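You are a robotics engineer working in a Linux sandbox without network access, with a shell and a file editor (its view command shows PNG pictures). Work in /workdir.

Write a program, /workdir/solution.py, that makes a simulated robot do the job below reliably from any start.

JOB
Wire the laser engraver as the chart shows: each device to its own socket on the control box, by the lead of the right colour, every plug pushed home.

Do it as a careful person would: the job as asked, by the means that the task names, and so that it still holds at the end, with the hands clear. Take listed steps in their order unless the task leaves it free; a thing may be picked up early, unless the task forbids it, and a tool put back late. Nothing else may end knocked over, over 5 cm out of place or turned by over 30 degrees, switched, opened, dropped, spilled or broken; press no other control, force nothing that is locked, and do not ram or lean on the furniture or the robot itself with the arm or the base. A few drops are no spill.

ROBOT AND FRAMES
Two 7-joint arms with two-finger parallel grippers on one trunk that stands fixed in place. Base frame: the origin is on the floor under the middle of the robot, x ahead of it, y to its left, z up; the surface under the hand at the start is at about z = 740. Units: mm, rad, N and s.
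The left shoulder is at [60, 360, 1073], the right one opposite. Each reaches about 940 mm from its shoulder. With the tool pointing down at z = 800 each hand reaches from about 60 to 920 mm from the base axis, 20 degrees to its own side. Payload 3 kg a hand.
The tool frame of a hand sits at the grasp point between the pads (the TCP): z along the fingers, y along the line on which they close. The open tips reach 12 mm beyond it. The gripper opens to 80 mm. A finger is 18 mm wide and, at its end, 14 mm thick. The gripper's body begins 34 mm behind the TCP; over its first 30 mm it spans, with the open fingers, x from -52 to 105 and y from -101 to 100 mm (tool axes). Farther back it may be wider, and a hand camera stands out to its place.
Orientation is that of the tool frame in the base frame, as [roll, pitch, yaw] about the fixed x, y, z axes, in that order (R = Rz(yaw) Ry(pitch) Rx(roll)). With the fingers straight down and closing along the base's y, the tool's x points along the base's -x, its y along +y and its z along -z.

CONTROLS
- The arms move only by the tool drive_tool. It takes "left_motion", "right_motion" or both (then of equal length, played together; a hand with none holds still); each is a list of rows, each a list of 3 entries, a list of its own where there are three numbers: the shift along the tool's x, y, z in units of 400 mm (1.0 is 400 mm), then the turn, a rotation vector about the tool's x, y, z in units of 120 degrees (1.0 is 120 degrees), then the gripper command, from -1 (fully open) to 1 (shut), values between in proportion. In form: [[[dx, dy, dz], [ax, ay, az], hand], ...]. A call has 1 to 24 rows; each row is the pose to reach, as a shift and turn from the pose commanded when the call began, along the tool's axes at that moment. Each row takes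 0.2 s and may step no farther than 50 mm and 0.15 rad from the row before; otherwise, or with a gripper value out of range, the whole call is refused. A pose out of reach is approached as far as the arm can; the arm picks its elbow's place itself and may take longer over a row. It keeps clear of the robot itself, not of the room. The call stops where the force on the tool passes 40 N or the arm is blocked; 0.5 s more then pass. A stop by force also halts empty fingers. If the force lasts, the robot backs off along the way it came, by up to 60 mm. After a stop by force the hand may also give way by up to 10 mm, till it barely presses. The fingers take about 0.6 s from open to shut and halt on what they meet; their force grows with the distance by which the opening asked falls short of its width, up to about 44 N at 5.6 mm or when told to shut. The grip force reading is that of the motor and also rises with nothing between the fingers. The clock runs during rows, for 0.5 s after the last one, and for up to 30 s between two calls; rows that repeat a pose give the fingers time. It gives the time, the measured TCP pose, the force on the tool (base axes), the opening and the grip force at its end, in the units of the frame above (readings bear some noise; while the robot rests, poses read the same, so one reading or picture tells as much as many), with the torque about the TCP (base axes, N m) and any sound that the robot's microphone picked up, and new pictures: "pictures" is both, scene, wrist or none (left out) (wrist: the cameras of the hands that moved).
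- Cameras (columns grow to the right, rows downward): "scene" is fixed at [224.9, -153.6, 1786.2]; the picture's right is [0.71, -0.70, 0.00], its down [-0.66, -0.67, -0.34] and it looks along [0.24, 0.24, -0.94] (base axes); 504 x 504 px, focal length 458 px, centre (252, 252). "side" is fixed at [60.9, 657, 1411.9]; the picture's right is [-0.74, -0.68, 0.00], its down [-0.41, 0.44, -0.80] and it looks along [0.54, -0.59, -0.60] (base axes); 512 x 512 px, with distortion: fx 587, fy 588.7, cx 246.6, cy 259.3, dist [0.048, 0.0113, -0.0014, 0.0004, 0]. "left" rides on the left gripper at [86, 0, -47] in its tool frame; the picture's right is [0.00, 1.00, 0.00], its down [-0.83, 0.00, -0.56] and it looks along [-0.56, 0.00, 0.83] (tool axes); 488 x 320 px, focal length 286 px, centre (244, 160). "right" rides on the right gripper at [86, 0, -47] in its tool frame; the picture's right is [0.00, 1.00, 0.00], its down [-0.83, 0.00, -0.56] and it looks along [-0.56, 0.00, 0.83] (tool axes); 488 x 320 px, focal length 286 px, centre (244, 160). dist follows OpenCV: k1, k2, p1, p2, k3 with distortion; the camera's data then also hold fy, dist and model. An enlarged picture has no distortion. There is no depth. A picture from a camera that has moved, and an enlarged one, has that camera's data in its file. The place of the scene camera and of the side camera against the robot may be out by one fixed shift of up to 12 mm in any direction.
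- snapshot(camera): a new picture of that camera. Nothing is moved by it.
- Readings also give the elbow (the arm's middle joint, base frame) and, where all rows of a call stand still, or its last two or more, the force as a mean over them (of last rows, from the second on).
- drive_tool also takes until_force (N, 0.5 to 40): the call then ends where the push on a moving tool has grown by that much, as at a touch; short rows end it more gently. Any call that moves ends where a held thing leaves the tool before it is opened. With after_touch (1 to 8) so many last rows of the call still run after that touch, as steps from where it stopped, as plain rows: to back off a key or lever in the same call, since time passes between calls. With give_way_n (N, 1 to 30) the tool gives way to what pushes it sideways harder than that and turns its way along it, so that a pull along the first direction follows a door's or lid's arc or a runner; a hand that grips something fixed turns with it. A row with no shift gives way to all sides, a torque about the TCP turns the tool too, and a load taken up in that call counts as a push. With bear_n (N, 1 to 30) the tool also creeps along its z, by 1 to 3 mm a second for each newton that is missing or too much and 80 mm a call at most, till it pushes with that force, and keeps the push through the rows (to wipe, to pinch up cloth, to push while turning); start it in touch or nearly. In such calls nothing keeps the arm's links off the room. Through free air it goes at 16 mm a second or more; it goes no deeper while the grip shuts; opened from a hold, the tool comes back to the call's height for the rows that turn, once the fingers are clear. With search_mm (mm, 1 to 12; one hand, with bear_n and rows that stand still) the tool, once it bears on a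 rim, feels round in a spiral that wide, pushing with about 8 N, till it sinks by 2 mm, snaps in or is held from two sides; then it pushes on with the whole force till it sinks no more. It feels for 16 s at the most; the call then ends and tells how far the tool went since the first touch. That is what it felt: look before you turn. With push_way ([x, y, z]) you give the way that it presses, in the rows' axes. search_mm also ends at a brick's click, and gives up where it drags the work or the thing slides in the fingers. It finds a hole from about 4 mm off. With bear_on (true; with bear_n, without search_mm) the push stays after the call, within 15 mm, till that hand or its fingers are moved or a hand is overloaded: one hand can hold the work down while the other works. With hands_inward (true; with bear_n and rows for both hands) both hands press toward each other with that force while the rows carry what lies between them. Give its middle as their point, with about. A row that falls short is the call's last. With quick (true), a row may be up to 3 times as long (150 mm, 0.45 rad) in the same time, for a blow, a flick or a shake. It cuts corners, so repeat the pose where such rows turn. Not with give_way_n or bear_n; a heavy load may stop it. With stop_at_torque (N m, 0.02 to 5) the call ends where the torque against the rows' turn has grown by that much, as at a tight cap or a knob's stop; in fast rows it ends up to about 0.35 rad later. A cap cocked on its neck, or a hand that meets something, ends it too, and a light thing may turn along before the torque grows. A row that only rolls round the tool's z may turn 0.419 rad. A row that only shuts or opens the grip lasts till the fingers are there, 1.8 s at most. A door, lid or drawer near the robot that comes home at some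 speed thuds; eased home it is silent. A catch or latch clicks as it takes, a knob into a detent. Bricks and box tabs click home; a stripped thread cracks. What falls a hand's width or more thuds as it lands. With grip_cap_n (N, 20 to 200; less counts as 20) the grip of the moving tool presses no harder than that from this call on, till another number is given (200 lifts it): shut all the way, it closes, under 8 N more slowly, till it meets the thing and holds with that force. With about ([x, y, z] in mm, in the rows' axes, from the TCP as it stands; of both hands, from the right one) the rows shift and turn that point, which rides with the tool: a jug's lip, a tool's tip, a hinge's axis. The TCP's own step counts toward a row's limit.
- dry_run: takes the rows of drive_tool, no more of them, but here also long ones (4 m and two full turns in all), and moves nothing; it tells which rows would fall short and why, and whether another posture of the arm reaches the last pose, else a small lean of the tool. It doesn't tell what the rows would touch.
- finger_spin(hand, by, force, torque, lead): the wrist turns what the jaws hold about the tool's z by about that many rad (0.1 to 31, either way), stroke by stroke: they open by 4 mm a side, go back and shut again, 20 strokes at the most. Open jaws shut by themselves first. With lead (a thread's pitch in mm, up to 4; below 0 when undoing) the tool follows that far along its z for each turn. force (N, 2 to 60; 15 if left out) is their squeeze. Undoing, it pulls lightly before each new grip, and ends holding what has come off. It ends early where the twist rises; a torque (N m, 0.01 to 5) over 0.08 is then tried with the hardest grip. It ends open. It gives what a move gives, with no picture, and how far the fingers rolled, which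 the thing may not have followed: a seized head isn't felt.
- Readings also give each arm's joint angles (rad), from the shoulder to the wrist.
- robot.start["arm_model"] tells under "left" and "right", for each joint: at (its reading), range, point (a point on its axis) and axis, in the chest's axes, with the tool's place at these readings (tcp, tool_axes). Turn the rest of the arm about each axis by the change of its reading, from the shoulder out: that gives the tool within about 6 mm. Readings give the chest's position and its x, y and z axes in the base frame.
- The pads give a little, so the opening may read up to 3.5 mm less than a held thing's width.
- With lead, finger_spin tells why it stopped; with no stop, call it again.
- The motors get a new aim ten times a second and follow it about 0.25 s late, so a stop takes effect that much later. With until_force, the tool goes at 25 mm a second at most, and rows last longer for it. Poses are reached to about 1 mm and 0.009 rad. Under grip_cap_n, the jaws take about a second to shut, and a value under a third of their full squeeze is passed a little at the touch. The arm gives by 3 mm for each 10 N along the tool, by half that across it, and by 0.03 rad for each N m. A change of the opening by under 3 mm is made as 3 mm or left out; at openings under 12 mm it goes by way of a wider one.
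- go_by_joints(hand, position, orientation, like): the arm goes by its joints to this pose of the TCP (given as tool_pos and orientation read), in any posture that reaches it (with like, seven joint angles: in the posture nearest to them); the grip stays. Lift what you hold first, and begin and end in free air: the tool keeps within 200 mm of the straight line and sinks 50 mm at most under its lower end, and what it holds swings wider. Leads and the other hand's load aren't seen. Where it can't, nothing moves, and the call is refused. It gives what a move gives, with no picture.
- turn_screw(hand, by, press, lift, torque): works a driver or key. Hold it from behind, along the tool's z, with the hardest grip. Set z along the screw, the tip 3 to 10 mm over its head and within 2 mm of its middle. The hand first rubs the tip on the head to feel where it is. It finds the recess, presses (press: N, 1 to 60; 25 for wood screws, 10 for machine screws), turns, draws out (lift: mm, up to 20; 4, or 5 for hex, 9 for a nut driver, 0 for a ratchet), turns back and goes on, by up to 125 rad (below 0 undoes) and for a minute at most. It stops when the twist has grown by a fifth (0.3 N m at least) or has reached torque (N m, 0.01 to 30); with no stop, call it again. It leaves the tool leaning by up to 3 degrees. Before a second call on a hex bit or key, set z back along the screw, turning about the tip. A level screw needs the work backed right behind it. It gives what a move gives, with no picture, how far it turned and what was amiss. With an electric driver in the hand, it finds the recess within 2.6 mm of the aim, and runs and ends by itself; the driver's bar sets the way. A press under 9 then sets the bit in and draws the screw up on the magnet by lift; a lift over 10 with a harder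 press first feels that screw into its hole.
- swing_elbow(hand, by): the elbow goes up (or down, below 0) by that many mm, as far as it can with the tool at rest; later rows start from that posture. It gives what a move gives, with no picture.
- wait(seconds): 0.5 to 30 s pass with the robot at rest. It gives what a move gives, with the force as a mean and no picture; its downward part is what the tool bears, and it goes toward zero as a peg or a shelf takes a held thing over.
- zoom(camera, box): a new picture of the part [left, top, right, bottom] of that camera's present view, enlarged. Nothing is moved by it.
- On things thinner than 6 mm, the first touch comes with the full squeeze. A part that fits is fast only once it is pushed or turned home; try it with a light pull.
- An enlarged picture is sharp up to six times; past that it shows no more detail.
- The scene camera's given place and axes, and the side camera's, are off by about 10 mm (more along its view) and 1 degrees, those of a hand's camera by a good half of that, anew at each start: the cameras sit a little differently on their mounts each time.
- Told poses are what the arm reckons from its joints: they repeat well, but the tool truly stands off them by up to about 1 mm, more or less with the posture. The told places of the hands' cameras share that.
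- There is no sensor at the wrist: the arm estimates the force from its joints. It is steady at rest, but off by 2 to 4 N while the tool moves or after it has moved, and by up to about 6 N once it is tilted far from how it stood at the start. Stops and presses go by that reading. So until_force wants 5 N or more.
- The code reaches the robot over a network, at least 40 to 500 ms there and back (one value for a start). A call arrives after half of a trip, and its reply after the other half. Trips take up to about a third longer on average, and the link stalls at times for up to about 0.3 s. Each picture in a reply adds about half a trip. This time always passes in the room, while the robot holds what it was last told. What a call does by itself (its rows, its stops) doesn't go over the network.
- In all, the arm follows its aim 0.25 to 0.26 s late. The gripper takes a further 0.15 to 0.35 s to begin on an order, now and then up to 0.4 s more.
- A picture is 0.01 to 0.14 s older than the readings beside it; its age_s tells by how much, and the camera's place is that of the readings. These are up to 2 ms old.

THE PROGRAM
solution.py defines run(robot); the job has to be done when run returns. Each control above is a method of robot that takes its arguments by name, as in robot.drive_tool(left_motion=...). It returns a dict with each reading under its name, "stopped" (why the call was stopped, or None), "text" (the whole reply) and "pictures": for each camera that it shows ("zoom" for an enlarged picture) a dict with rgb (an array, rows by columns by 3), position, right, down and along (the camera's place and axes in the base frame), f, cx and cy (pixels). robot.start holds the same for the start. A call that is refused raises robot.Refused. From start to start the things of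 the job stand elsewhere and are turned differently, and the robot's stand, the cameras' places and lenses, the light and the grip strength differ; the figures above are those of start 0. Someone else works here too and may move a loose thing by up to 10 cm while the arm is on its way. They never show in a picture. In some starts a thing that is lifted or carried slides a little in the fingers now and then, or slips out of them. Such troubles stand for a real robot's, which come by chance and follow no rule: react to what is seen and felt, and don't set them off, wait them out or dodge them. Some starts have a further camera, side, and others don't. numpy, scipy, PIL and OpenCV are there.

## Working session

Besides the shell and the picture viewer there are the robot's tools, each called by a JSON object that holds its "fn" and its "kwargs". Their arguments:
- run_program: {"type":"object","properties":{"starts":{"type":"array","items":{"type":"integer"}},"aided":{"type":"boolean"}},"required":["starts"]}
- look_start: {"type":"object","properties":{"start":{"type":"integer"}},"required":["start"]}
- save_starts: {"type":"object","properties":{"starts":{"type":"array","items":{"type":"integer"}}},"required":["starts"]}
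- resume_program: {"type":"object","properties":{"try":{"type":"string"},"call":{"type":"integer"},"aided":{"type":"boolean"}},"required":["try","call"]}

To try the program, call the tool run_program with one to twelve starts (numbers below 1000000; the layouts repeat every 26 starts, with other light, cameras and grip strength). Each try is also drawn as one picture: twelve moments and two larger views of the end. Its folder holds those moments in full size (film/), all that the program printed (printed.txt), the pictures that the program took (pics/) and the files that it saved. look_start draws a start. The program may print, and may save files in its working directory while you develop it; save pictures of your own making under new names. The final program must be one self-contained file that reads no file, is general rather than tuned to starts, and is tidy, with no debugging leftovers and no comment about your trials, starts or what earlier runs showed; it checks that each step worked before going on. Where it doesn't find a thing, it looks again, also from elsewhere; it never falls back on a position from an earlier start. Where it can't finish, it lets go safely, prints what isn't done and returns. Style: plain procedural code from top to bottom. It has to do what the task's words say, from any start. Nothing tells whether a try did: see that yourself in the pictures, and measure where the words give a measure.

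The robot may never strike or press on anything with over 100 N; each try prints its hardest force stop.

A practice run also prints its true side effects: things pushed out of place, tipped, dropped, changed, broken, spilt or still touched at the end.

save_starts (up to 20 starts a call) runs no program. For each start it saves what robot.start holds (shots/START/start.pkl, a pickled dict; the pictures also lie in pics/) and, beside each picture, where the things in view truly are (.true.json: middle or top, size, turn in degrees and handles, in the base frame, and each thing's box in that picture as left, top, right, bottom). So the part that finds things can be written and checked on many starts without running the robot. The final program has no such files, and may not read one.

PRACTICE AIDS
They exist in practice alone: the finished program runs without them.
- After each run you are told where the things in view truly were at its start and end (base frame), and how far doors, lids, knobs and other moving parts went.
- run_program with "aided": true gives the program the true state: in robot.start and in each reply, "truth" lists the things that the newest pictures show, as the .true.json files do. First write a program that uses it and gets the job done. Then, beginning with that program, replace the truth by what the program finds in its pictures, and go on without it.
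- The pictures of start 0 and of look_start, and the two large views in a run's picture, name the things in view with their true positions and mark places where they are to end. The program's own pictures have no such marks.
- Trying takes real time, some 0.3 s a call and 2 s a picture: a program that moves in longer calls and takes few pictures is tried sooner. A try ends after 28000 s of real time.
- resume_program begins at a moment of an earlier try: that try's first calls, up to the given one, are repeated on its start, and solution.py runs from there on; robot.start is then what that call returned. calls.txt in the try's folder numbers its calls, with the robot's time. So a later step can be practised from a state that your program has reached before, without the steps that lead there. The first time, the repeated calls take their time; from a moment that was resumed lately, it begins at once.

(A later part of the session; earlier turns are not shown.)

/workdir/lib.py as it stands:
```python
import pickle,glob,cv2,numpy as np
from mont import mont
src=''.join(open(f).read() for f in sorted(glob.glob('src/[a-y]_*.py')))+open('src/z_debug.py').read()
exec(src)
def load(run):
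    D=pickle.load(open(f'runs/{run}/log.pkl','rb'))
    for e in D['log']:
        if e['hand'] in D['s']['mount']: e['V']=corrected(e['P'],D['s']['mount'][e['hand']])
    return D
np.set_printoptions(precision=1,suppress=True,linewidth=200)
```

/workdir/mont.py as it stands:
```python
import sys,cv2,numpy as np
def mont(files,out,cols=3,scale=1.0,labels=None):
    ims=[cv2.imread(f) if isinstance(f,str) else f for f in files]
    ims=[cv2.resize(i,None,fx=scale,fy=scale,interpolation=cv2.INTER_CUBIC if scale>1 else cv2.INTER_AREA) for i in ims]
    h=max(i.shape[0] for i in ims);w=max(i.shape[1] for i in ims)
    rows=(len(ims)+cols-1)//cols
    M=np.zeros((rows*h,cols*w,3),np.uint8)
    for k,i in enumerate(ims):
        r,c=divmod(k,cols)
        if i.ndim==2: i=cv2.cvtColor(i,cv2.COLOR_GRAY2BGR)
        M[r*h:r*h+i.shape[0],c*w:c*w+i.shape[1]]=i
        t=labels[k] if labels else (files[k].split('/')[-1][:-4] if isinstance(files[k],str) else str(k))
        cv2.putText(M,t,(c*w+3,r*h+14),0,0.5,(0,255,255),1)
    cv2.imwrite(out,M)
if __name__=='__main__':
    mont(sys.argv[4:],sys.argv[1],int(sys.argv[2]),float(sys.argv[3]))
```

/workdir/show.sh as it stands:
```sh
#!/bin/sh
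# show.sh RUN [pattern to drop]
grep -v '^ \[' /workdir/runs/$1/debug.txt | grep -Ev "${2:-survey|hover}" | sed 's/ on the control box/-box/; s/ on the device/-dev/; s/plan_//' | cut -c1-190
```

{"fn": "run_program", "kwargs": {"starts": [0,1,2,3], "aided": true}}

```text
start 0: the program ran to its end; ended at 1484 s after 791 calls; force stops 6, the hardest at 60 N; side effects: le orange a on the floor; le orange b on the floor; le green lead is still touched; picture: runs/015_start0/film.png
truly, at the start (base frame, mm): blue lead middle [513.0, 109.0, 743.0]; blue plug middle [552.0, 19.0, 747.0], turned -91.0 degrees; blue plug middle [511.0, 11.0, 747.0], turned -83.0 degrees; green lead middle [304.0, 216.0, 742.0]; green plug middle [352.0, 97.0, 747.0], turned -147.0 degrees; green plug middle [310.0, 88.0, 747.0], turned -166.0 degrees; red lead middle [380.0, 190.0, 742.0]; red plug middle [427.0, 36.0, 747.0], turned -93.0 degrees; red plug middle [386.0, 29.0, 747.0], turned -133.0 degrees; yellow lead middle [388.0, -283.0, 742.0]; yellow plug middle [367.0, -111.0, 747.0], turned -115.0 degrees; yellow plug middle [326.0, -121.0, 747.0], turned -107.0 degrees; white lead middle [440.0, -218.0, 742.0]; white plug middle [448.0, -85.0, 747.0], turned -118.0 degrees; white plug middle [406.0, -89.0, 747.0], turned -92.0 degrees; orange lead middle [528.0, -277.0, 743.0]
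truly, at the end (base frame, mm): blue lead middle [562.0, 325.0, 793.0]; blue plug middle [592.0, 432.0, 750.0], turned 42.0 degrees; blue plug middle [598.0, 195.0, 780.0], turned -103.0 degrees; green lead middle [479.0, 412.0, 929.0]; green plug middle [594.0, 308.0, 784.0], turned 62.0 degrees; green plug middle [478.0, 479.0, 984.0], turned 13.0 degrees; red lead middle [481.0, 219.0, 757.0]; red plug middle [600.0, 405.0, 780.0], turned 124.0 degrees; red plug middle [600.0, 31.0, 780.0], turned 175.0 degrees; yellow lead middle [477.0, -225.0, 770.0]; yellow plug middle [601.0, -435.0, 830.0], turned -52.0 degrees; yellow plug middle [601.0, -10.0, 780.0], turned -161.0 degrees; white lead middle [493.0, -183.0, 774.0]; white plug middle [601.0, -305.0, 830.0], turned -78.0 degrees; white plug middle [601.0, -50.0, 780.0], turned -128.0 degrees; orange lead middle [616.0, -573.0, 7.0]
Not done: no plug in AIR on the control box, Y on the control box, Y on the device

start 1: the program ran to its end; ended at 952 s after 449 calls; force stops 0; side effects: none; picture: runs/015_start1/film.png
truly, at the start (base frame, mm): blue lead middle [624.0, 313.0, 743.0]; blue plug middle [680.0, 233.0, 747.0], turned -68.0 degrees; blue plug middle [642.0, 217.0, 747.0], turned 117.0 degrees; green lead middle [471.0, 319.0, 743.0]; green plug middle [513.0, 197.0, 747.0], turned -117.0 degrees; green plug middle [471.0, 191.0, 747.0], turned -117.0 degrees; red lead middle [664.0, 288.0, 744.0]; red plug middle [688.0, 132.0, 747.0], turned -87.0 degrees; red plug middle [646.0, 133.0, 747.0], turned -91.0 degrees; yellow lead middle [494.0, -74.0, 742.0]; yellow plug middle [512.0, 98.0, 747.0], turned -127.0 degrees; yellow plug middle [470.0, 97.0,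 747.0], turned -120.0 degrees; white lead middle [634.0, 0.0, 747.0]; white plug middle [599.0, 125.0, 747.0], turned 137.0 degrees; white plug middle [561.0, 109.0, 747.0], turned -67.0 degrees; orange lead middle [604.0, -72.0, 743.0]
truly, at the end (base frame, mm): blue lead middle [658.0, 255.0, 762.0]; blue plug middle [750.0, 295.0, 781.0], turned 7.0 degrees; blue plug middle [750.0, 210.0, 781.0], turned 2.0 degrees; green lead middle [639.0, 287.0, 761.0]; green plug middle [750.0, 400.0, 780.0], turned 51.0 degrees; green plug middle [751.0, 170.0, 780.0], turned 1.0 degrees; red lead middle [653.0, 317.0, 769.0]; red plug middle [750.0, 130.0, 781.0], turned -15.0 degrees; red plug middle [750.0, 505.0, 780.0], turned 9.0 degrees; yellow lead middle [629.0, -126.0, 768.0]; yellow plug middle [751.0, -335.0, 830.0], turned 80.0 degrees; yellow plug middle [750.0, 90.0, 781.0], turned -159.0 degrees; white lead middle [693.0, -74.0, 780.0]; white plug middle [751.0, -205.0, 830.0], turned 157.0 degrees; white plug middle [751.0, 50.0, 780.0], turned 84.0 degrees; orange lead middle [669.0, -36.0, 761.0]
All twelve plugs are home.

start 2: the program ran to its end; ended at 1937 s after 972 calls; force stops 6, the hardest at 130 N; side effects: none; picture: runs/015_start2/film.png
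truly, at the start (base frame, mm): blue lead middle [658.0, 284.0, 743.0]; blue plug middle [628.0, 191.0, 747.0], turned -132.0 degrees; blue plug middle [591.0, 212.0, 747.0], turned -124.0 degrees; green lead middle [500.0, 194.0, 743.0]; green plug middle [459.0, 72.0, 747.0], turned -147.0 degrees; green plug middle [422.0, 92.0, 747.0], turned -153.0 degrees; red lead middle [560.0, 292.0, 743.0]; red plug middle [554.0, 129.0, 747.0], turned 105.0 degrees; red plug middle [517.0, 148.0, 747.0], turned -85.0 degrees; yellow lead middle [491.0, -222.0, 743.0]; yellow plug middle [459.0, -53.0, 747.0], turned -72.0 degrees; yellow plug middle [419.0, -65.0, 747.0], turned -129.0 degrees; white lead middle [509.0, -68.0, 743.0]; white plug middle [580.0, 44.0, 747.0], turned -30.0 degrees; white plug middle [541.0, 61.0, 747.0], turned -22.0 degrees; orange lead middle [677.0, -219.0, 743.0]
truly, at the end (base frame, mm): blue lead middle [617.0, 199.0, 761.0]; blue plug middle [701.0, 160.0, 780.0], turned -91.0 degrees; blue plug middle [700.0, 244.0, 780.0], turned -160.0 degrees; green lead middle [525.0, 330.0, 751.0]; green plug middle [701.0, 350.0, 780.0], turned -2.0 degrees; green plug middle [469.0, 165.0, 747.0], turned 168.0 degrees; red lead middle [339.0, 260.0, 697.0]; red plug middle [463.0, 406.0, 747.0], turned -164.0 degrees; red plug middle [438.0, 211.0, 750.0], turned 144.0 degrees; yellow lead middle [487.0, -223.0, 743.0]; yellow plug middle [460.0, -53.0, 747.0], turned -67.0 degrees; yellow plug middle [417.0, -65.0, 747.0], turned 39.0 degrees; white lead middle [548.0, -148.0, 766.0]; white plug middle [701.0, -255.0, 830.0], turned -79.0 degrees; white plug middle [542.0, 56.0, 747.0], turned -7.0 degrees; orange lead middle [592.0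, -128.0, 758.0]
Not done: no plug in FAN on the control box, Y on the control box, LASER on the control box, X on the control box, X on the device

start 3: the program ran to its end; ended at 1393 s after 706 calls; force stops 1, the hardest at 41 N; side effects: none; picture: runs/015_start3/film.png
truly, at the start (base frame, mm): blue lead middle [722.0, 185.0, 743.0]; blue plug middle [697.0, 90.0, 747.0], turned -129.0 degrees; blue plug middle [659.0, 110.0, 747.0], turned -122.0 degrees; green lead middle [538.0, 289.0, 743.0]; green plug middle [509.0, 164.0, 747.0], turned -2.0 degrees; green plug middle [470.0, 180.0, 747.0], turned 78.0 degrees; red lead middle [530.0, 207.0, 745.0]; red plug middle [587.0, 61.0, 747.0], turned -103.0 degrees; red plug middle [546.0, 51.0, 747.0], turned -115.0 degrees; yellow lead middle [477.0, -104.0, 742.0]; yellow plug middle [499.0, 68.0, 747.0], turned -128.0 degrees; yellow plug middle [457.0, 68.0, 747.0], turned -121.0 degrees; white lead middle [640.0, -214.0, 742.0]; white plug middle [658.0, -82.0, 747.0], turned -122.0 degrees; white plug middle [616.0, -83.0, 747.0], turned -96.0 degrees; orange lead middle [748.0, -166.0, 743.0]
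truly, at the end (base frame, mm): blue lead middle [667.0, 202.0, 763.0]; blue plug middle [750.0, 160.0, 781.0], turned -25.0 degrees; blue plug middle [750.0, 244.0, 780.0], turned -142.0 degrees; green lead middle [682.0, 223.0, 772.0]; green plug middle [751.0, 349.0, 780.0], turned -152.0 degrees; green plug middle [750.0, 120.0, 781.0], turned -9.0 degrees; red lead middle [627.0, 262.0, 755.0]; red plug middle [751.0, 454.0, 780.0], turned -176.0 degrees; red plug middle [750.0, 80.0, 780.0], turned -32.0 degrees; yellow lead middle [665.0, -457.0, 577.0]; yellow plug middle [750.0, -385.0, 831.0], turned 178.0 degrees; yellow plug middle [651.0, -464.0, 261.0], turned 28.0 degrees; white lead middle [642.0, -132.0, 775.0]; white plug middle [750.0, -255.0, 830.0], turned -143.0 degrees; white plug middle [750.0, 0.0, 781.0], turned -165.0 degrees; orange lead middle [668.0, -86.0, 763.0]
Not done: no plug in X on the control box
```

```bash
cd /workdir; sed -i 's/cut -c1-190/sed "s\/stopped in row.*changed by.*\/FORCE\/; s\/: it sank.*\/\/" | cut -c1-170/' show.sh; ./show.sh 015_start0 'survey|hover|peek grip|gripped 12.9' | head -75
```

```text
[32 #28] mount left [-0.2 -5.7 -0.2  0.1 -0.3 -0.5] [7 8 8 6 6 5 5 6 4] [[614.8 111.9 781.6]
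[62 #54] mount right [-1.3 -2.6  5.2  0.1  0.1  0.1] [5 6 7 7 7 8 4 4 3] [[ 614.8  110.2  780. ]
[73 #60] choice blue(62,11,-80d,0.71) pinch [10  8] 40.00
[84 #65] gripped 26.60
[84 #65] put down [-86.1 -50.   -0.7] 26.60
[102 #75] choice blue(106,-10,-40d,0.67) grip [-40.   8.] 22
[128 #87]    peek before plug-socket [-30.    0.1   1.4] plug-tcp [10.7 -0.5 -9.6] [ 0.3  7.7 -0.2]
[135 #88] insert AIR-dev snap [16.4 -2.6 -3.1] 10.30 12.90 
[144 #95] choice blue(140,101,-110d,0.72) grip [-110.    8.] 28
[169 #107]    peek before plug-socket [-29.8  -0.9   0.4] plug-tcp [11.5 -0.  -8.7] [0.1 8.5 0.1]
[179 #108] insert AIR-box None [11.2 -1.7  0.9] 2.00 12.90 
[180 #110]    peek back plug-socket [-29.8  -0.9   0.4] plug-tcp [11.4 -0.  -8.8] [0.2 8.7 0.4]
[189 #111] insert AIR-box None [11.4 -0.8  1.6] 2.00 12.90 
[190 #113]    peek back plug-socket [-29.8  -0.9   0.4] plug-tcp [11.6 -0.4 -8.2] [-0.   8.2 -0.2]
[190 #113] put down [-88.2   0.  -32.2] 12.90
[207 #123] choice blue(126,92,-60d,0.67) grip [-60.   8.] 28
[217 #128] gripped 13.30
[228 #135]    peek before plug-socket [-30.8  -0.9   2.4] plug-tcp [10.5 -0.3 -7.2] [-0.3  7.9  0.3]
[238 #136] insert AIR-box None [11.2 -2.3  1.6] 0.90 12.90 
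[239 #138]    peek back plug-socket [-30.8  -0.9   2.4] plug-tcp [ 9.6 -0.3 -6.8] [-0.4  7.8  0.1]
[248 #139] insert AIR-box None [11.1 -2.1  1.2] 0.60 12.90 
[249 #141]    peek back plug-socket [-30.8  -0.9   2.4] plug-tcp [10.2  0.6 -7. ] [-0.5  7.8  0.4]
[249 #141] put down [-88.6   0.  -33. ] 12.90
[265 #151] choice blue(58,124,-20d,0.58) grip [-20.   8.] 28
[275 #156] gripped 13.30
[286 #163]    peek before plug-socket [-33.8  -0.9   2.4] plug-tcp [ 7.4  0.2 -6.7] [-0.   7.9  0.1]
[298 #164] insert AIR-box None [14.2 -0.4  2.3] 1.60 13.30 
[298 #166]    peek back plug-socket [-33.8  -0.9   2.4] plug-tcp [ 7.3  0.6 -5.9] [ 0.2  7.9 -0.1]
[308 #167] insert AIR-box None [13.6  0.2  1.1] 1.20 12.90 
[309 #169]    peek back plug-socket [-33.8  -1.9   3.4] plug-tcp [ 7.  -0.5 -6. ] [-0.1  7.9  0.1]
[309 #169] put down [-88.8   0.  -33. ] 12.90
[329 #179] choice blue(128,91,-60d,0.67) grip [-60.   8.] 28
[351 #191]    peek before plug-socket [-30.8  -0.9   2.4] plug-tcp [ 9.6  0.1 -6.9] [ 0.3  8.  -0.2]
[361 #192] insert AIR-box None [11.1 -0.2  1.5] 1.30 12.90 
[362 #194]    peek back plug-socket [-30.8  -0.9   3.4] plug-tcp [ 8.8 -0.4 -6.4] [ 0.3  7.9 -0.4]
[371 #195] insert AIR-box None [11.3 -0.7  1.5] 0.80 12.90 
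[372 #197]    peek back plug-socket [-30.8  -0.9   3.4] plug-tcp [ 9.1  0.3 -6.1] [ 0.3  7.8 -0.3]
[372 #197] put down [-89.7   0.  -33.1] 12.90
[388 #207] choice blue(127,92,-60d,0.68) pinch [30  8] 40.00
[398 #212] gripped 26.60
[398 #212] put down [-22.8 -10.   -0.2] 26.60
[411 #222] choice blue(145,85,-70d,0.71) grip [-70.   8.] 28
[423 #227] gripped 13.30
[435 #234]    peek before plug-socket [-30.8  -0.9   1.4] plug-tcp [ 9.8 -0.1 -8. ] [-0.1  7.9  0.1]
[443 #235] insert AIR-box None [11.8 -1.1  1.7] 1.20 12.90 
[444 #237]    peek back plug-socket [-30.8   0.1   1.4] plug-tcp [ 9.7  0.4 -8.3] [-0.3  7.6  0.2]
[452 #238] insert AIR-box None [11.7 -0.8  1.6] 1.00 12.90 
[453 #240]    peek back plug-socket [-30.8   0.1   1.4] plug-tcp [ 9.1  0.5 -7.8] [-0.1  7.8 -0.2]
[453 #240] put down [-89.7   0.  -32.8] 12.90
[470 #250] choice blue(126,98,-60d,0.69) pinch [30  8] 40.00
[481 #255] gripped 26.60
[481 #255] put down [-23.5 -10.   -0.3] 26.60
[494 #265] choice blue(143,91,-70d,0.72) pinch [20  8] 40.00
[504 #270] gripped 26.60
[504 #270] put down [ 14.3 -20.   -0.7] 26.60
[516 #280] choice blue(126,75,-60d,0.68) grip [-60.   8.] 28
[538 #292]    peek before plug-socket [-31.8  -0.9   1.4] plug-tcp [ 8.8 -0.  -8.3] [ 0.2  7.7 -0.1]
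[547 #293] insert AIR-box None [12.3 -0.5  2.1] 0.80 12.90 
[549 #295]    peek back plug-socket [-30.8  -0.9   1.4] plug-tcp [ 9.1  0.2 -8. ] [ 0.4  7.7 -0.4]
[558 #296] insert AIR-box None [12.  -0.5  1.3] 0.60 12.90 
[559 #298]    peek back plug-socket [-31.8  -0.9   2.4] plug-tcp [ 8.5 -0.3 -7.1] [ 0.3  7.4 -0.1]
[559 #298] put down [-89.3   0.  -33.1] 12.90
[574 #304] UNTWIST True [1.531, 0.079, -0.986, 2.423, 0.094, 0.684, 0.475]
[582 #309] choice red(187,27,-80d,0.74) grip [-80.   8.] 28
[616 #321]    peek before plug-socket [-30.7  -1.    0.5] plug-tcp [10.   0.4 -9.5] [0.1 7.8 0.1]
[622 #322] insert POWER-dev snap [16.2 -0.7 -0.6] 7.00 12.90 
[631 #329] choice red(232,45,-80d,0.71) grip [-80.   8.] 28
[656 #341]    peek before plug-socket [-30.8  -0.6  -1.5] plug-tcp [ 10.4   0.3 -10.6] [-0.   7.8  0.2]
[662 #342] insert POWER-box snap [17.3 -0.8  0.8] 7.40 12.90 
[670 #349] choice green(266,93,-60d,0.71) grip [-60.  16.] 22
[700 #361]    peek before plug-socket [-31.7  -2.   -0.6] plug-tcp [  9.5   0.  -10.2] [-0.1 16.1 -0.3]
[705 #362] insert FAN-dev snap [18.2 -0.2 -0.4] 6.80 12.90 
[715 #369] choice green(296,81,-110d,0.71) grip [-110.    8.] 28
[744 #381]    peek before plug-socket [-29.9  -1.7  -2.5] plug-tcp [ 10.9   0.2 -11.6] [-0.1  7.7 -0.1]
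[748 #382] insert FAN-box snap [16.   0.3  1. ] 7.60 12.90 
```

```bash
cd /workdir && grep -h "peek grip\|peek before" runs/015_start0/debug.txt | head -24 | sed 's/plug-socket.*plug-tcp//' | paste - - | cut -c1-150; python3 - <<'E'
from lib import *
D=load('015_start0')
ims=[];lab=[]
for e in D['log']:
    if e['tag']=='held' and 'pose' in e and e['n']<200:
        ims.append(cv2.resize(e['P']['rgb'][170:,144:344,::-1],None,fx=2,fy=2,interpolation=cv2.INTER_CUBIC)); lab.append(f"{e['n']} {e['pose'][3]}")
mont(ims[:15],'v/a.png',5,1,lab)
E
```

```text
[112 #81]    peek grip  [ 10.8   0.5 -10. ] [-44.9   8.    0. ]	[128 #87]    peek before  [10.7 -0.5 -9.6] [ 0.3  7.7 -0.2]
[157 #101]    peek grip  [10.4  0.5 -8.2] [-109.9    8.3   -0.2]	[169 #107]    peek before  [11.5 -0.  -8.7] [0.1 8.5 0.1]
[217 #129]    peek grip  [ 9.3 -0.1 -6.6] [-60.1   7.9  -0.1]	[228 #135]    peek before  [10.5 -0.3 -7.2] [-0.3  7.9  0.3]
[275 #157]    peek grip  [ 7.1  0.4 -6.7] [-15.1   7.9   0.1]	[286 #163]    peek before  [ 7.4  0.2 -6.7] [-0.   7.9  0.1]
[340 #185]    peek grip  [ 9.4  0.  -6.5] [-60.    8.2   0. ]	[351 #191]    peek before  [ 9.6  0.1 -6.9] [ 0.3  8.  -0.2]
[423 #228]    peek grip  [ 9.2 -0.2 -7.7] [-65.    7.9  -0.3]	[435 #234]    peek before  [ 9.8 -0.1 -8. ] [-0.1  7.9  0.1]
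[527 #286]    peek grip  [ 8.1 -0.1 -7.8] [-59.8   7.8  -0.2]	[538 #292]    peek before  [ 8.8 -0.  -8.3] [ 0.2  7.7 -0.1]
[593 #315]    peek grip  [10.9  0.4 -9.9] [-80.3   8.   -0.1]	[616 #321]    peek before  [10.   0.4 -9.5] [0.1 7.8 0.1]
[642 #335]    peek grip  [ 10.1   0.2 -10.3] [-75.    7.8  -0.3]	[656 #341]    peek before  [ 10.4   0.3 -10.6] [-0.   7.8  0.2]
[681 #355]    peek grip  [  8.7   0.  -10.1] [-55.   16.   -0.1]	[700 #361]    peek before  [  9.5   0.  -10.2] [-0.1 16.1 -0.3]
[728 #375]    peek grip  [ 10.8   0.  -11.5] [-109.7    7.7   -0.3]	[744 #381]    peek before  [ 10.9   0.2 -11.6] [-0.1  7.7 -0.1]
[797 #410]    peek grip  [12.2  0.7 -6.7] [-64.6   7.9  -0.1]	[808 #416]    peek before  [12.9  0.9 -6.5] [0.  7.9 0.1]
```

View /workdir/v/a.png

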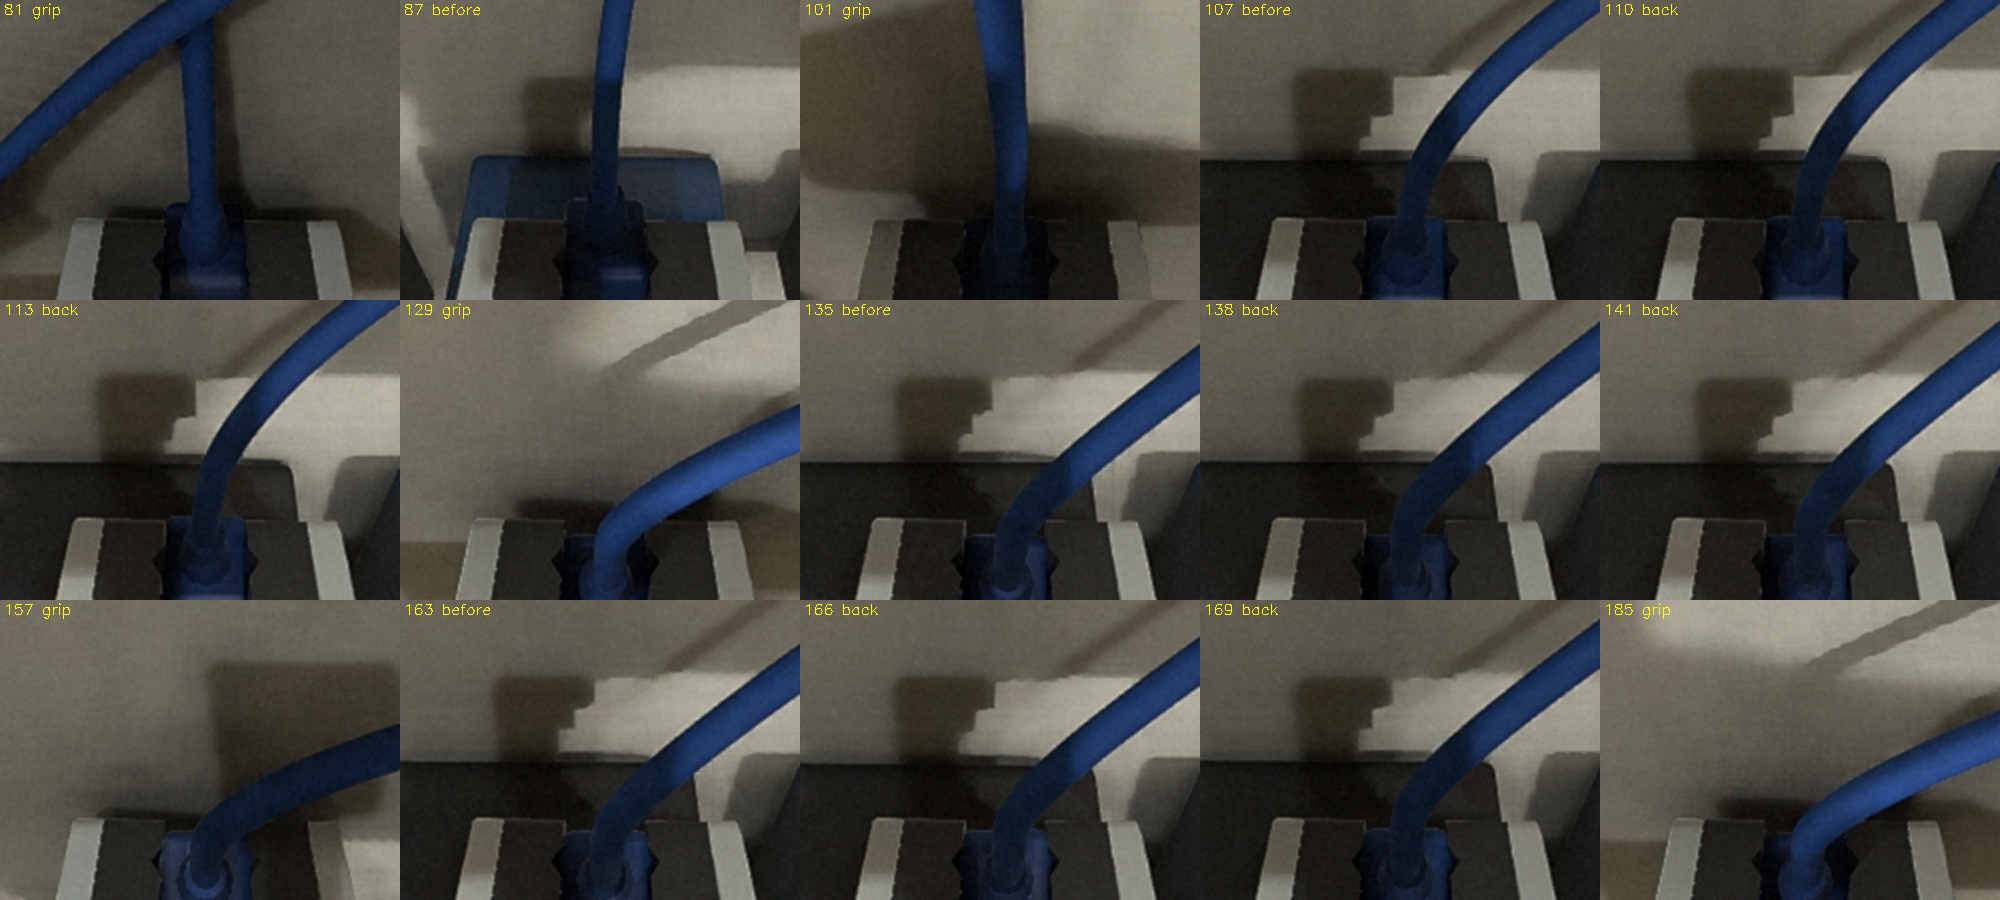

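```bash
cd /workdir && ./show.sh 015_start0 'survey|hover|peek|gripped 12.9' | sed -n '53,100p'; grep -n "passes\|blocked\|force on the tool pass\|thud\|pop" runs/015_start0/joints.txt | cut -c1-190 | head -20
```

```text
[752 #385] UNTWIST True [1.733, 0.625, -1.251, 2.136, 0.759, 0.937, 0.044]
[787 #404] choice blue(125,96,-60d,0.48) grip [-60.   8.] 28
[797 #409] gripped 13.70
[826 #417] insert AIR-box None [ 5.1  4.9 -1.2] 3.80 13.30 
[828 #419] MISS left [589.2 115.  790.3] [-0.4  7.3 -1.4] [-3.3 -0.7  2.2] [-0.1 -0.3  0.1] None [0.56, 0.55, -0.11, 2.17, 0.07, 0.31, 0.39]
[828 #419] push on None [11.8  4.2  1. ] [-20.7, 0.8, 4.7]
[828 #420] MISS left [574.1 110.1 791.5] [0.  7.9 0.1] [ 7.2  0.9 -0.5] [ 0.3  1.  -0.3] None [0.63, 0.54, -0.16, 2.19, 0.04, 0.27, 0.46]
[846 #422] insert AIR-box None [11.2 -5.2 -0.1] 0.00 13.30 
[847 #424] put down [-91.9   0.  -33.3] 13.30
[854 #427] MISS left [484.7 110.6 758. ] [-0.1  8.2  0.4] [-0.2 -0.7  9.2] [ 0.  -0.1 -0. ] FORCE
[854 #427] put down [-29.3 -40.   -9.2] 13.30
[859 #430] MISS left [454.5  70.1 758. ] [-0.2  8.2  0.4] [ 0.5 -0.2  6.6] [0.1 0.  0. ] FORCE
[859 #430] put down [-49.8 -10.   -6.6] 13.30
[862 #432] MISS left [405.2  59.9 776. ] [-0.1  8.1  0.4] [35.2  6.1  1.4] [-0.2  0.2 -0.5] FORCE
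[864 #433] MISS left [440.4  66.  758. ] [-0.3  8.3 -0.1] [ 0.3 -0.1  7.1] [ 0.4  0.  -0.1] FORCE
[869 #436] MISS left [437.2  67.2 930. ] [-0.5  0.   0. ] [  9.4   3.3 -82.8] [-1.3  4.8 -1.3] stopped in row 3 (left hand): the force on the tool passed its limit at 60 
[869 #436] UNTWIST False [0.918, 0.22, -0.253, 2.513, 0.068, 0.335, 0.576]
[871 #438] MISS left [517.3  70.2 954.2] [  0. -22.   0.] [-27.    8.2 -53.7] [-1.3  8.9 -2.3] stopped in row 4 (left hand): the force on the tool passed its limit at 47 
[874 #440] MISS left [397.3  70.2 954.2] [  0. -22.   0.] [ 77.5   9.5 -48.2] [-1.3  7.4 -2.6] stopped in row 2 (left hand): the force on the tool passed its limit at 46 
[885 #446] MISS left [467.3 -79.8 954.2] [  0. -22.   0.] [  6.5  46.5 -18.4] [-0.4 -0.1  1.3] stopped in row 9 (left hand): the force on the tool passed its limit at 57 
[889 #448] MISS left [527.3 440.2 954.2] [  0. -22.   0.] [-2.1 -5.  -2.8] [ 0.4 -0.  -0.2] None [0.32, 0.16, -0.47, 2.17, 0.02, 1.21, -0.17]
[893 #450] MISS left [407.3 440.2 954.2] [  0. -22.   0.] [ 63.3 -13.   -7.4] [ 0.8  1.4 -0.5] stopped in row 3 (left hand): the force on the tool passed its limit at 52 
[897 #452] MISS left [347.3 160.2 954.2] [  0. -22.   0.] [-2.5  4.2  1.9] [-0.2 -0.1  0.3] None [0.61, -0.24, -0.09, 2.62, 0.18, 1.11, 0.41]
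   seat POWER-box 0.64 [1.3 0.3 0. ]
   seat FAN-box 0.20 [ 2.7 -2.7  0. ]
   seat AIR-dev 0.40 [-3.  0.  0.]
   seat FAN-dev 0.68 [ 0.  -0.7  0. ]
   seat POWER-dev 0.64 [ 4.  -0.3  0. ]
[910 #466] MISS left [ 420.  480. 1050.] [0. 0. 0.] [ 1.3 -1.8 -3.9] [ 0.2 -0.2 -0.3] None [0.16, -0.54, -0.46, 2.62, -0.26, 1.04, -0.1]
[916 #470] choice orange(25,-212,60d,0.74) pinch [-5 16] 43.29
[926 #475] gripped 29.60
[926 #475] put down [-103.1   10.     1.1] 29.60
[944 #485] choice orange(75,-209,50d,0.71) pinch [-40  16] 40.00
[954 #490] gripped 26.60
[954 #490] put down [-54.8 -70.   -0.4] 26.60
[974 #502] choice orange(132,-278,60d,0.60) pinch [-30  16] 40.00
[985 #507] gripped 26.60
[985 #507] put down [  2.  -60.   -0.3] 26.60
[1002 #519] choice orange(127,-339,60d,0.68) pinch [-30   8] 40.00
[1012 #524] gripped 26.60
[1012 #524] put down [ -1.7 -60.   -0.1] 26.60
[1029 #536] choice orange(128,-398,60d,0.66) pinch [-30   8] 40.00
[1038 #541] gripped 26.60
[1038 #541] put down [ -2.  -50.   -0.3] 26.60
[1058 #553] choice orange(128,-447,60d,0.62) pinch [-30   8] 40.00
[1068 #558] gripped 26.60
[1068 #558] put down [ -1.3 -50.    0.1] 26.60
[1110 #582] choice white(167,-95,90d,0.82) grip [90.  8.] 28
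100:147 l [477, 111, 931] [-1, 0, 0] q[0.2, 0.0, 0.3, 2.4, -0.0, 0.7, 0.5] e[142, 316, 1386] F[-1, 1, 0] g24.1 thud 
315:436 l [447, 70, 847] [-2, 5, -1] q[0.9, 0.2, -0.3, 2.5, 0.1, 0.3, 0.6] e[165, 256, 1364] F[20, 1, -14] g24.4  stopped in row 3 (left hand): the force on the tool passed its limit a
316:438 l [490, 78, 900] [-1, -13, -2] q[0.8, 0.2, -0.2, 2.2, 0.3, 0.9, 0.3] e[184, 265, 1360] F[10, 4, -18] g12.9  stopped in row 4 (left hand): the force on the tool passed its limit a
317:440 l [475, 80, 906] [-1, -15, -3] q[0.8, 0.2, -0.2, 2.2, 0.3, 0.9, 0.3] e[178, 271, 1364] F[-3, 2, 2] g12.9 pop stopped in row 2 (left hand): the force on the tool passed its limit a
320:446 l [474, -33, 936] [0, -22, 1] q[0.8, 0.4, -0.1, 1.8, 0.3, 1.2, 0.5] e[204, 223, 1332] F[4, 7, -5] g12.9  stopped in row 9 (left hand): the force on the tool passed its limit a
322:450 l [471, 427, 947] [1, -21, 0] q[0.3, -0.0, -0.5, 2.4, -0.0, 1.1, -0.1] e[138, 373, 1390] F[6, -14, -10] g12.9  stopped in row 3 (left hand): the force on the tool passed its limit a
330:466 l [421, 478, 1046] [0, 0, 0] q[0.2, -0.5, -0.5, 2.6, -0.3, 1.0, -0.1] e[-33, 411, 1382] F[6, -5, -10] g1.9 thud 
406:564 r [479, -482, 930] [-30, 0, 0] q[-0.2, -0.1, -0.1, 2.6, -0.0, 0.6, 0.2] e[109, -376, 1395] F[0, -1, -2] g36.6 thud, thud 
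437:615 r [563, -120, 954] [0, -22, 0] q[0.2, 0.4, 0.2, 1.8, 0.1, 1.3, 0.4] e[242, -305, 1339] F[0, 1, 0] g0.0 pop 
```

```bash
cd /workdir && ./show.sh 015_start2 'survey|hover|peek|gripped 12.9' | head -50;  grep -v "changed by\|sank\|snap\| $" runs/015_start2/joints.txt | cut -c1-190 | head -20
```

```text
[36 #28] mount left [-0.7 -0.9 -3.1  0.1 -0.2 -0.3] [7 8 8 6 6 5 6 4 5] [[715.4 159.2 779.5]
[72 #54] mount right [ 0.2 -2.9 -8.1 -0.3  0.4  0.5] [5 6 7 7 8 8 6 4 3] [[ 714.7  159.9  779.8]
[84 #60] choice blue(87,130,-120d,0.66) pinch [-30   8] 40.00
[95 #65] gripped 26.90
[95 #65] put down [-81.3  50.    0.1] 26.90
[113 #75] choice blue(124,156,-90d,0.66) pinch [0 8] 40.00
[123 #80] gripped 26.90
[123 #80] put down [-83.4   0.    0.1] 26.90
[130 #83] MISS left [505.7 215.3 763. ] [-4.8  8.2  0. ] [-0.8 -0.5 16.5] [ 0.  -0.1  0. ] FORCE
[130 #83] put down [-49.9   0.  -16.5] 26.90
[134 #86] MISS left [454.7 214.7 763. ] [-4.9  8.2  0. ] [-0.1  0.4 18.4] [0.1 0.  0. ] FORCE
[134 #86] put down [  0.4 -50.  -18.4] 26.90
[140 #89] MISS left [454.5 164.7 763. ] [-4.9  8.1  0. ] [0.7 0.8 5. ] [0. 0. 0.] FORCE
[149 #96] choice red(160,67,-120d,0.70) grip [-120.    8.] 28
[163 #101] gripped 13.10
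[191 #109] insert POWER-dev snap [15.2  0.6  1.1] 8.00 13.10 
[201 #116] choice red(234,69,-90d,0.76) pinch [-5 16] 41.11
[212 #121] gripped 26.90
[212 #121] put down [-14.4 -20.   -0.1] 26.90
[216 #124] MISS left [465.1 108.5 763. ] [-4.8 16.   0.1] [ 0.  -0.4  5.3] [-0.1 -0.   0. ] FORCE
[216 #124] put down [49.9  0.  -5.3] 26.90
[231 #134] choice red(195,46,-90d,0.76) grip [-90.   8.] 28
[244 #139] gripped 13.10
[262 #147] insert POWER-box snap [16.2  0.3  0.7] 7.90 13.30 
[272 #154] choice blue(250,74,-140d,0.54) pinch [-65  16] 42.67
[283 #159] gripped 26.90
[283 #159] put down [ 21.2 -30.    0.2] 26.90
[300 #169] choice blue(223,31,-150d,0.70) grip [-150.    8.] 28
[314 #174] gripped 13.30
[335 #182] insert AIR-dev snap [16.7 -0.5  0.2] 6.30 13.10 
[344 #189] choice blue(213,132,-110d,0.66) grip [-110.    8.] 28
[355 #193] MISS left [496.8 199.5 757.5] [-84.7   7.9  -0.1] [ 1.1 -0.   8.3] [-0.1  0.   0. ] FORCE
[363 #198] choice blue(217,128,-140d,0.73) grip [-140.    8.] 28
[376 #203] gripped 13.30
[402 #211] insert AIR-box None [15.5  0.  -0.2] 5.00 13.30 
[404 #213] MISS left [700.2 159.5 790.7] [-0.4  6.4 -0.2] [-9.9 -0.1  0. ] [-0.1 -0.8  0.1] None [0.46, 0.72, -0.15, 1.82, 0.14, 0.52, 0.22]
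[404 #213] push on None [15.6 -0.1 -0.2] [-31.1, 2.7, 8.2]
[405 #214] MISS left [674.7 159.5 790.9] [ 0.1  8.1 -0.2] [10.7 -0.4 -1.4] [ 0.2  0.5 -0.4] None [0.48, 0.7, -0.16, 1.88, 0.14, 0.42, 0.24]
[409 #216] insert AIR-box None [16.8 -0.1 -1.4] 5.30 13.30 
[412 #218] MISS left [701.5 159.4 789.5] [-0.2  8.2  0.1] [-9.4 -0.2 -1. ] [-0.2 -0.6  0.1] None [0.47, 0.73, -0.16, 1.84, 0.13, 0.46, 0.24]
[412 #218] push on None [17.4 -0.3 -2.4] [-31.7, 3.1, 7.2]
[413 #219] MISS left [674.7 159.5 790.9] [ 0.1  8.1 -0.2] [11.5 -0.2 -2.8] [ 0.  -0.1  0.1] None [0.48, 0.71, -0.16, 1.87, 0.13, 0.44, 0.24]
[413 #220] put down [-101.2    0.   -30.1] 13.30
[430 #230] choice blue(128,89,-60d,0.53) grip [-60.   8.] 28
[441 #235] gripped 3.20
[451 #242] choice blue(98,75,-50d,0.70) grip [-50.   8.] 28
[461 #247] gripped 13.40
[482 #255] insert AIR-box None [13.1  0.5  1.8] 1.00 13.30 
[491 #258] insert AIR-box None [13.   0.5  1.9] 1.00 13.30 
[492 #260] put down [-89.9   0.  -33. ] 13.30
331 l [591, 152, 764] [30, 8, 0] q[0.9, 0.7, -0.5, 2.1, 0.5, 0.3, 0.6] e[245, 180, 1273] F[-2, -1, 0] g26.9  stopped in row 1 (left hand): the force on the tool passed its limit a
400 l [591, 143, 768] [25, 8, 0] q[1.0, 0.7, -0.5, 2.1, 0.6, 0.4, 0.5] e[234, 165, 1269] F[-1, 0, 0] g0.0  stopped in row 1 (left hand): the force on the tool passed its limit a
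430 l [599, 134, 936] [0, -22, 0] q[0.9, 0.6, -0.7, 1.7, 0.4, 1.4, 0.1] e[235, 215, 1307] F[9, 7, -19] g2.9  stopped in row 2 (left hand): the force on the tool passed its limit a
432 l [606, 169, 931] [0, -21, -1] q[0.9, 0.5, -0.6, 1.8, 0.4, 1.3, 0.0] e[240, 227, 1310] F[7, -11, -18] g2.6  stopped in row 3 (left hand): the force on the tool passed its limit a
434 l [592, 178, 926] [-1, -21, -2] q[0.9, 0.5, -0.7, 1.8, 0.4, 1.3, 0.0] e[231, 234, 1321] F[11, -12, -14] g2.6  stopped in row 2 (left hand): the force on the tool passed its limit a
436 l [589, 127, 928] [-1, -21, -1] q[0.9, 0.5, -0.6, 1.8, 0.4, 1.3, 0.1] e[233, 221, 1313] F[4, 12, -7] g2.9  stopped in row 4 (left hand): the force on the tool passed its limit a
```

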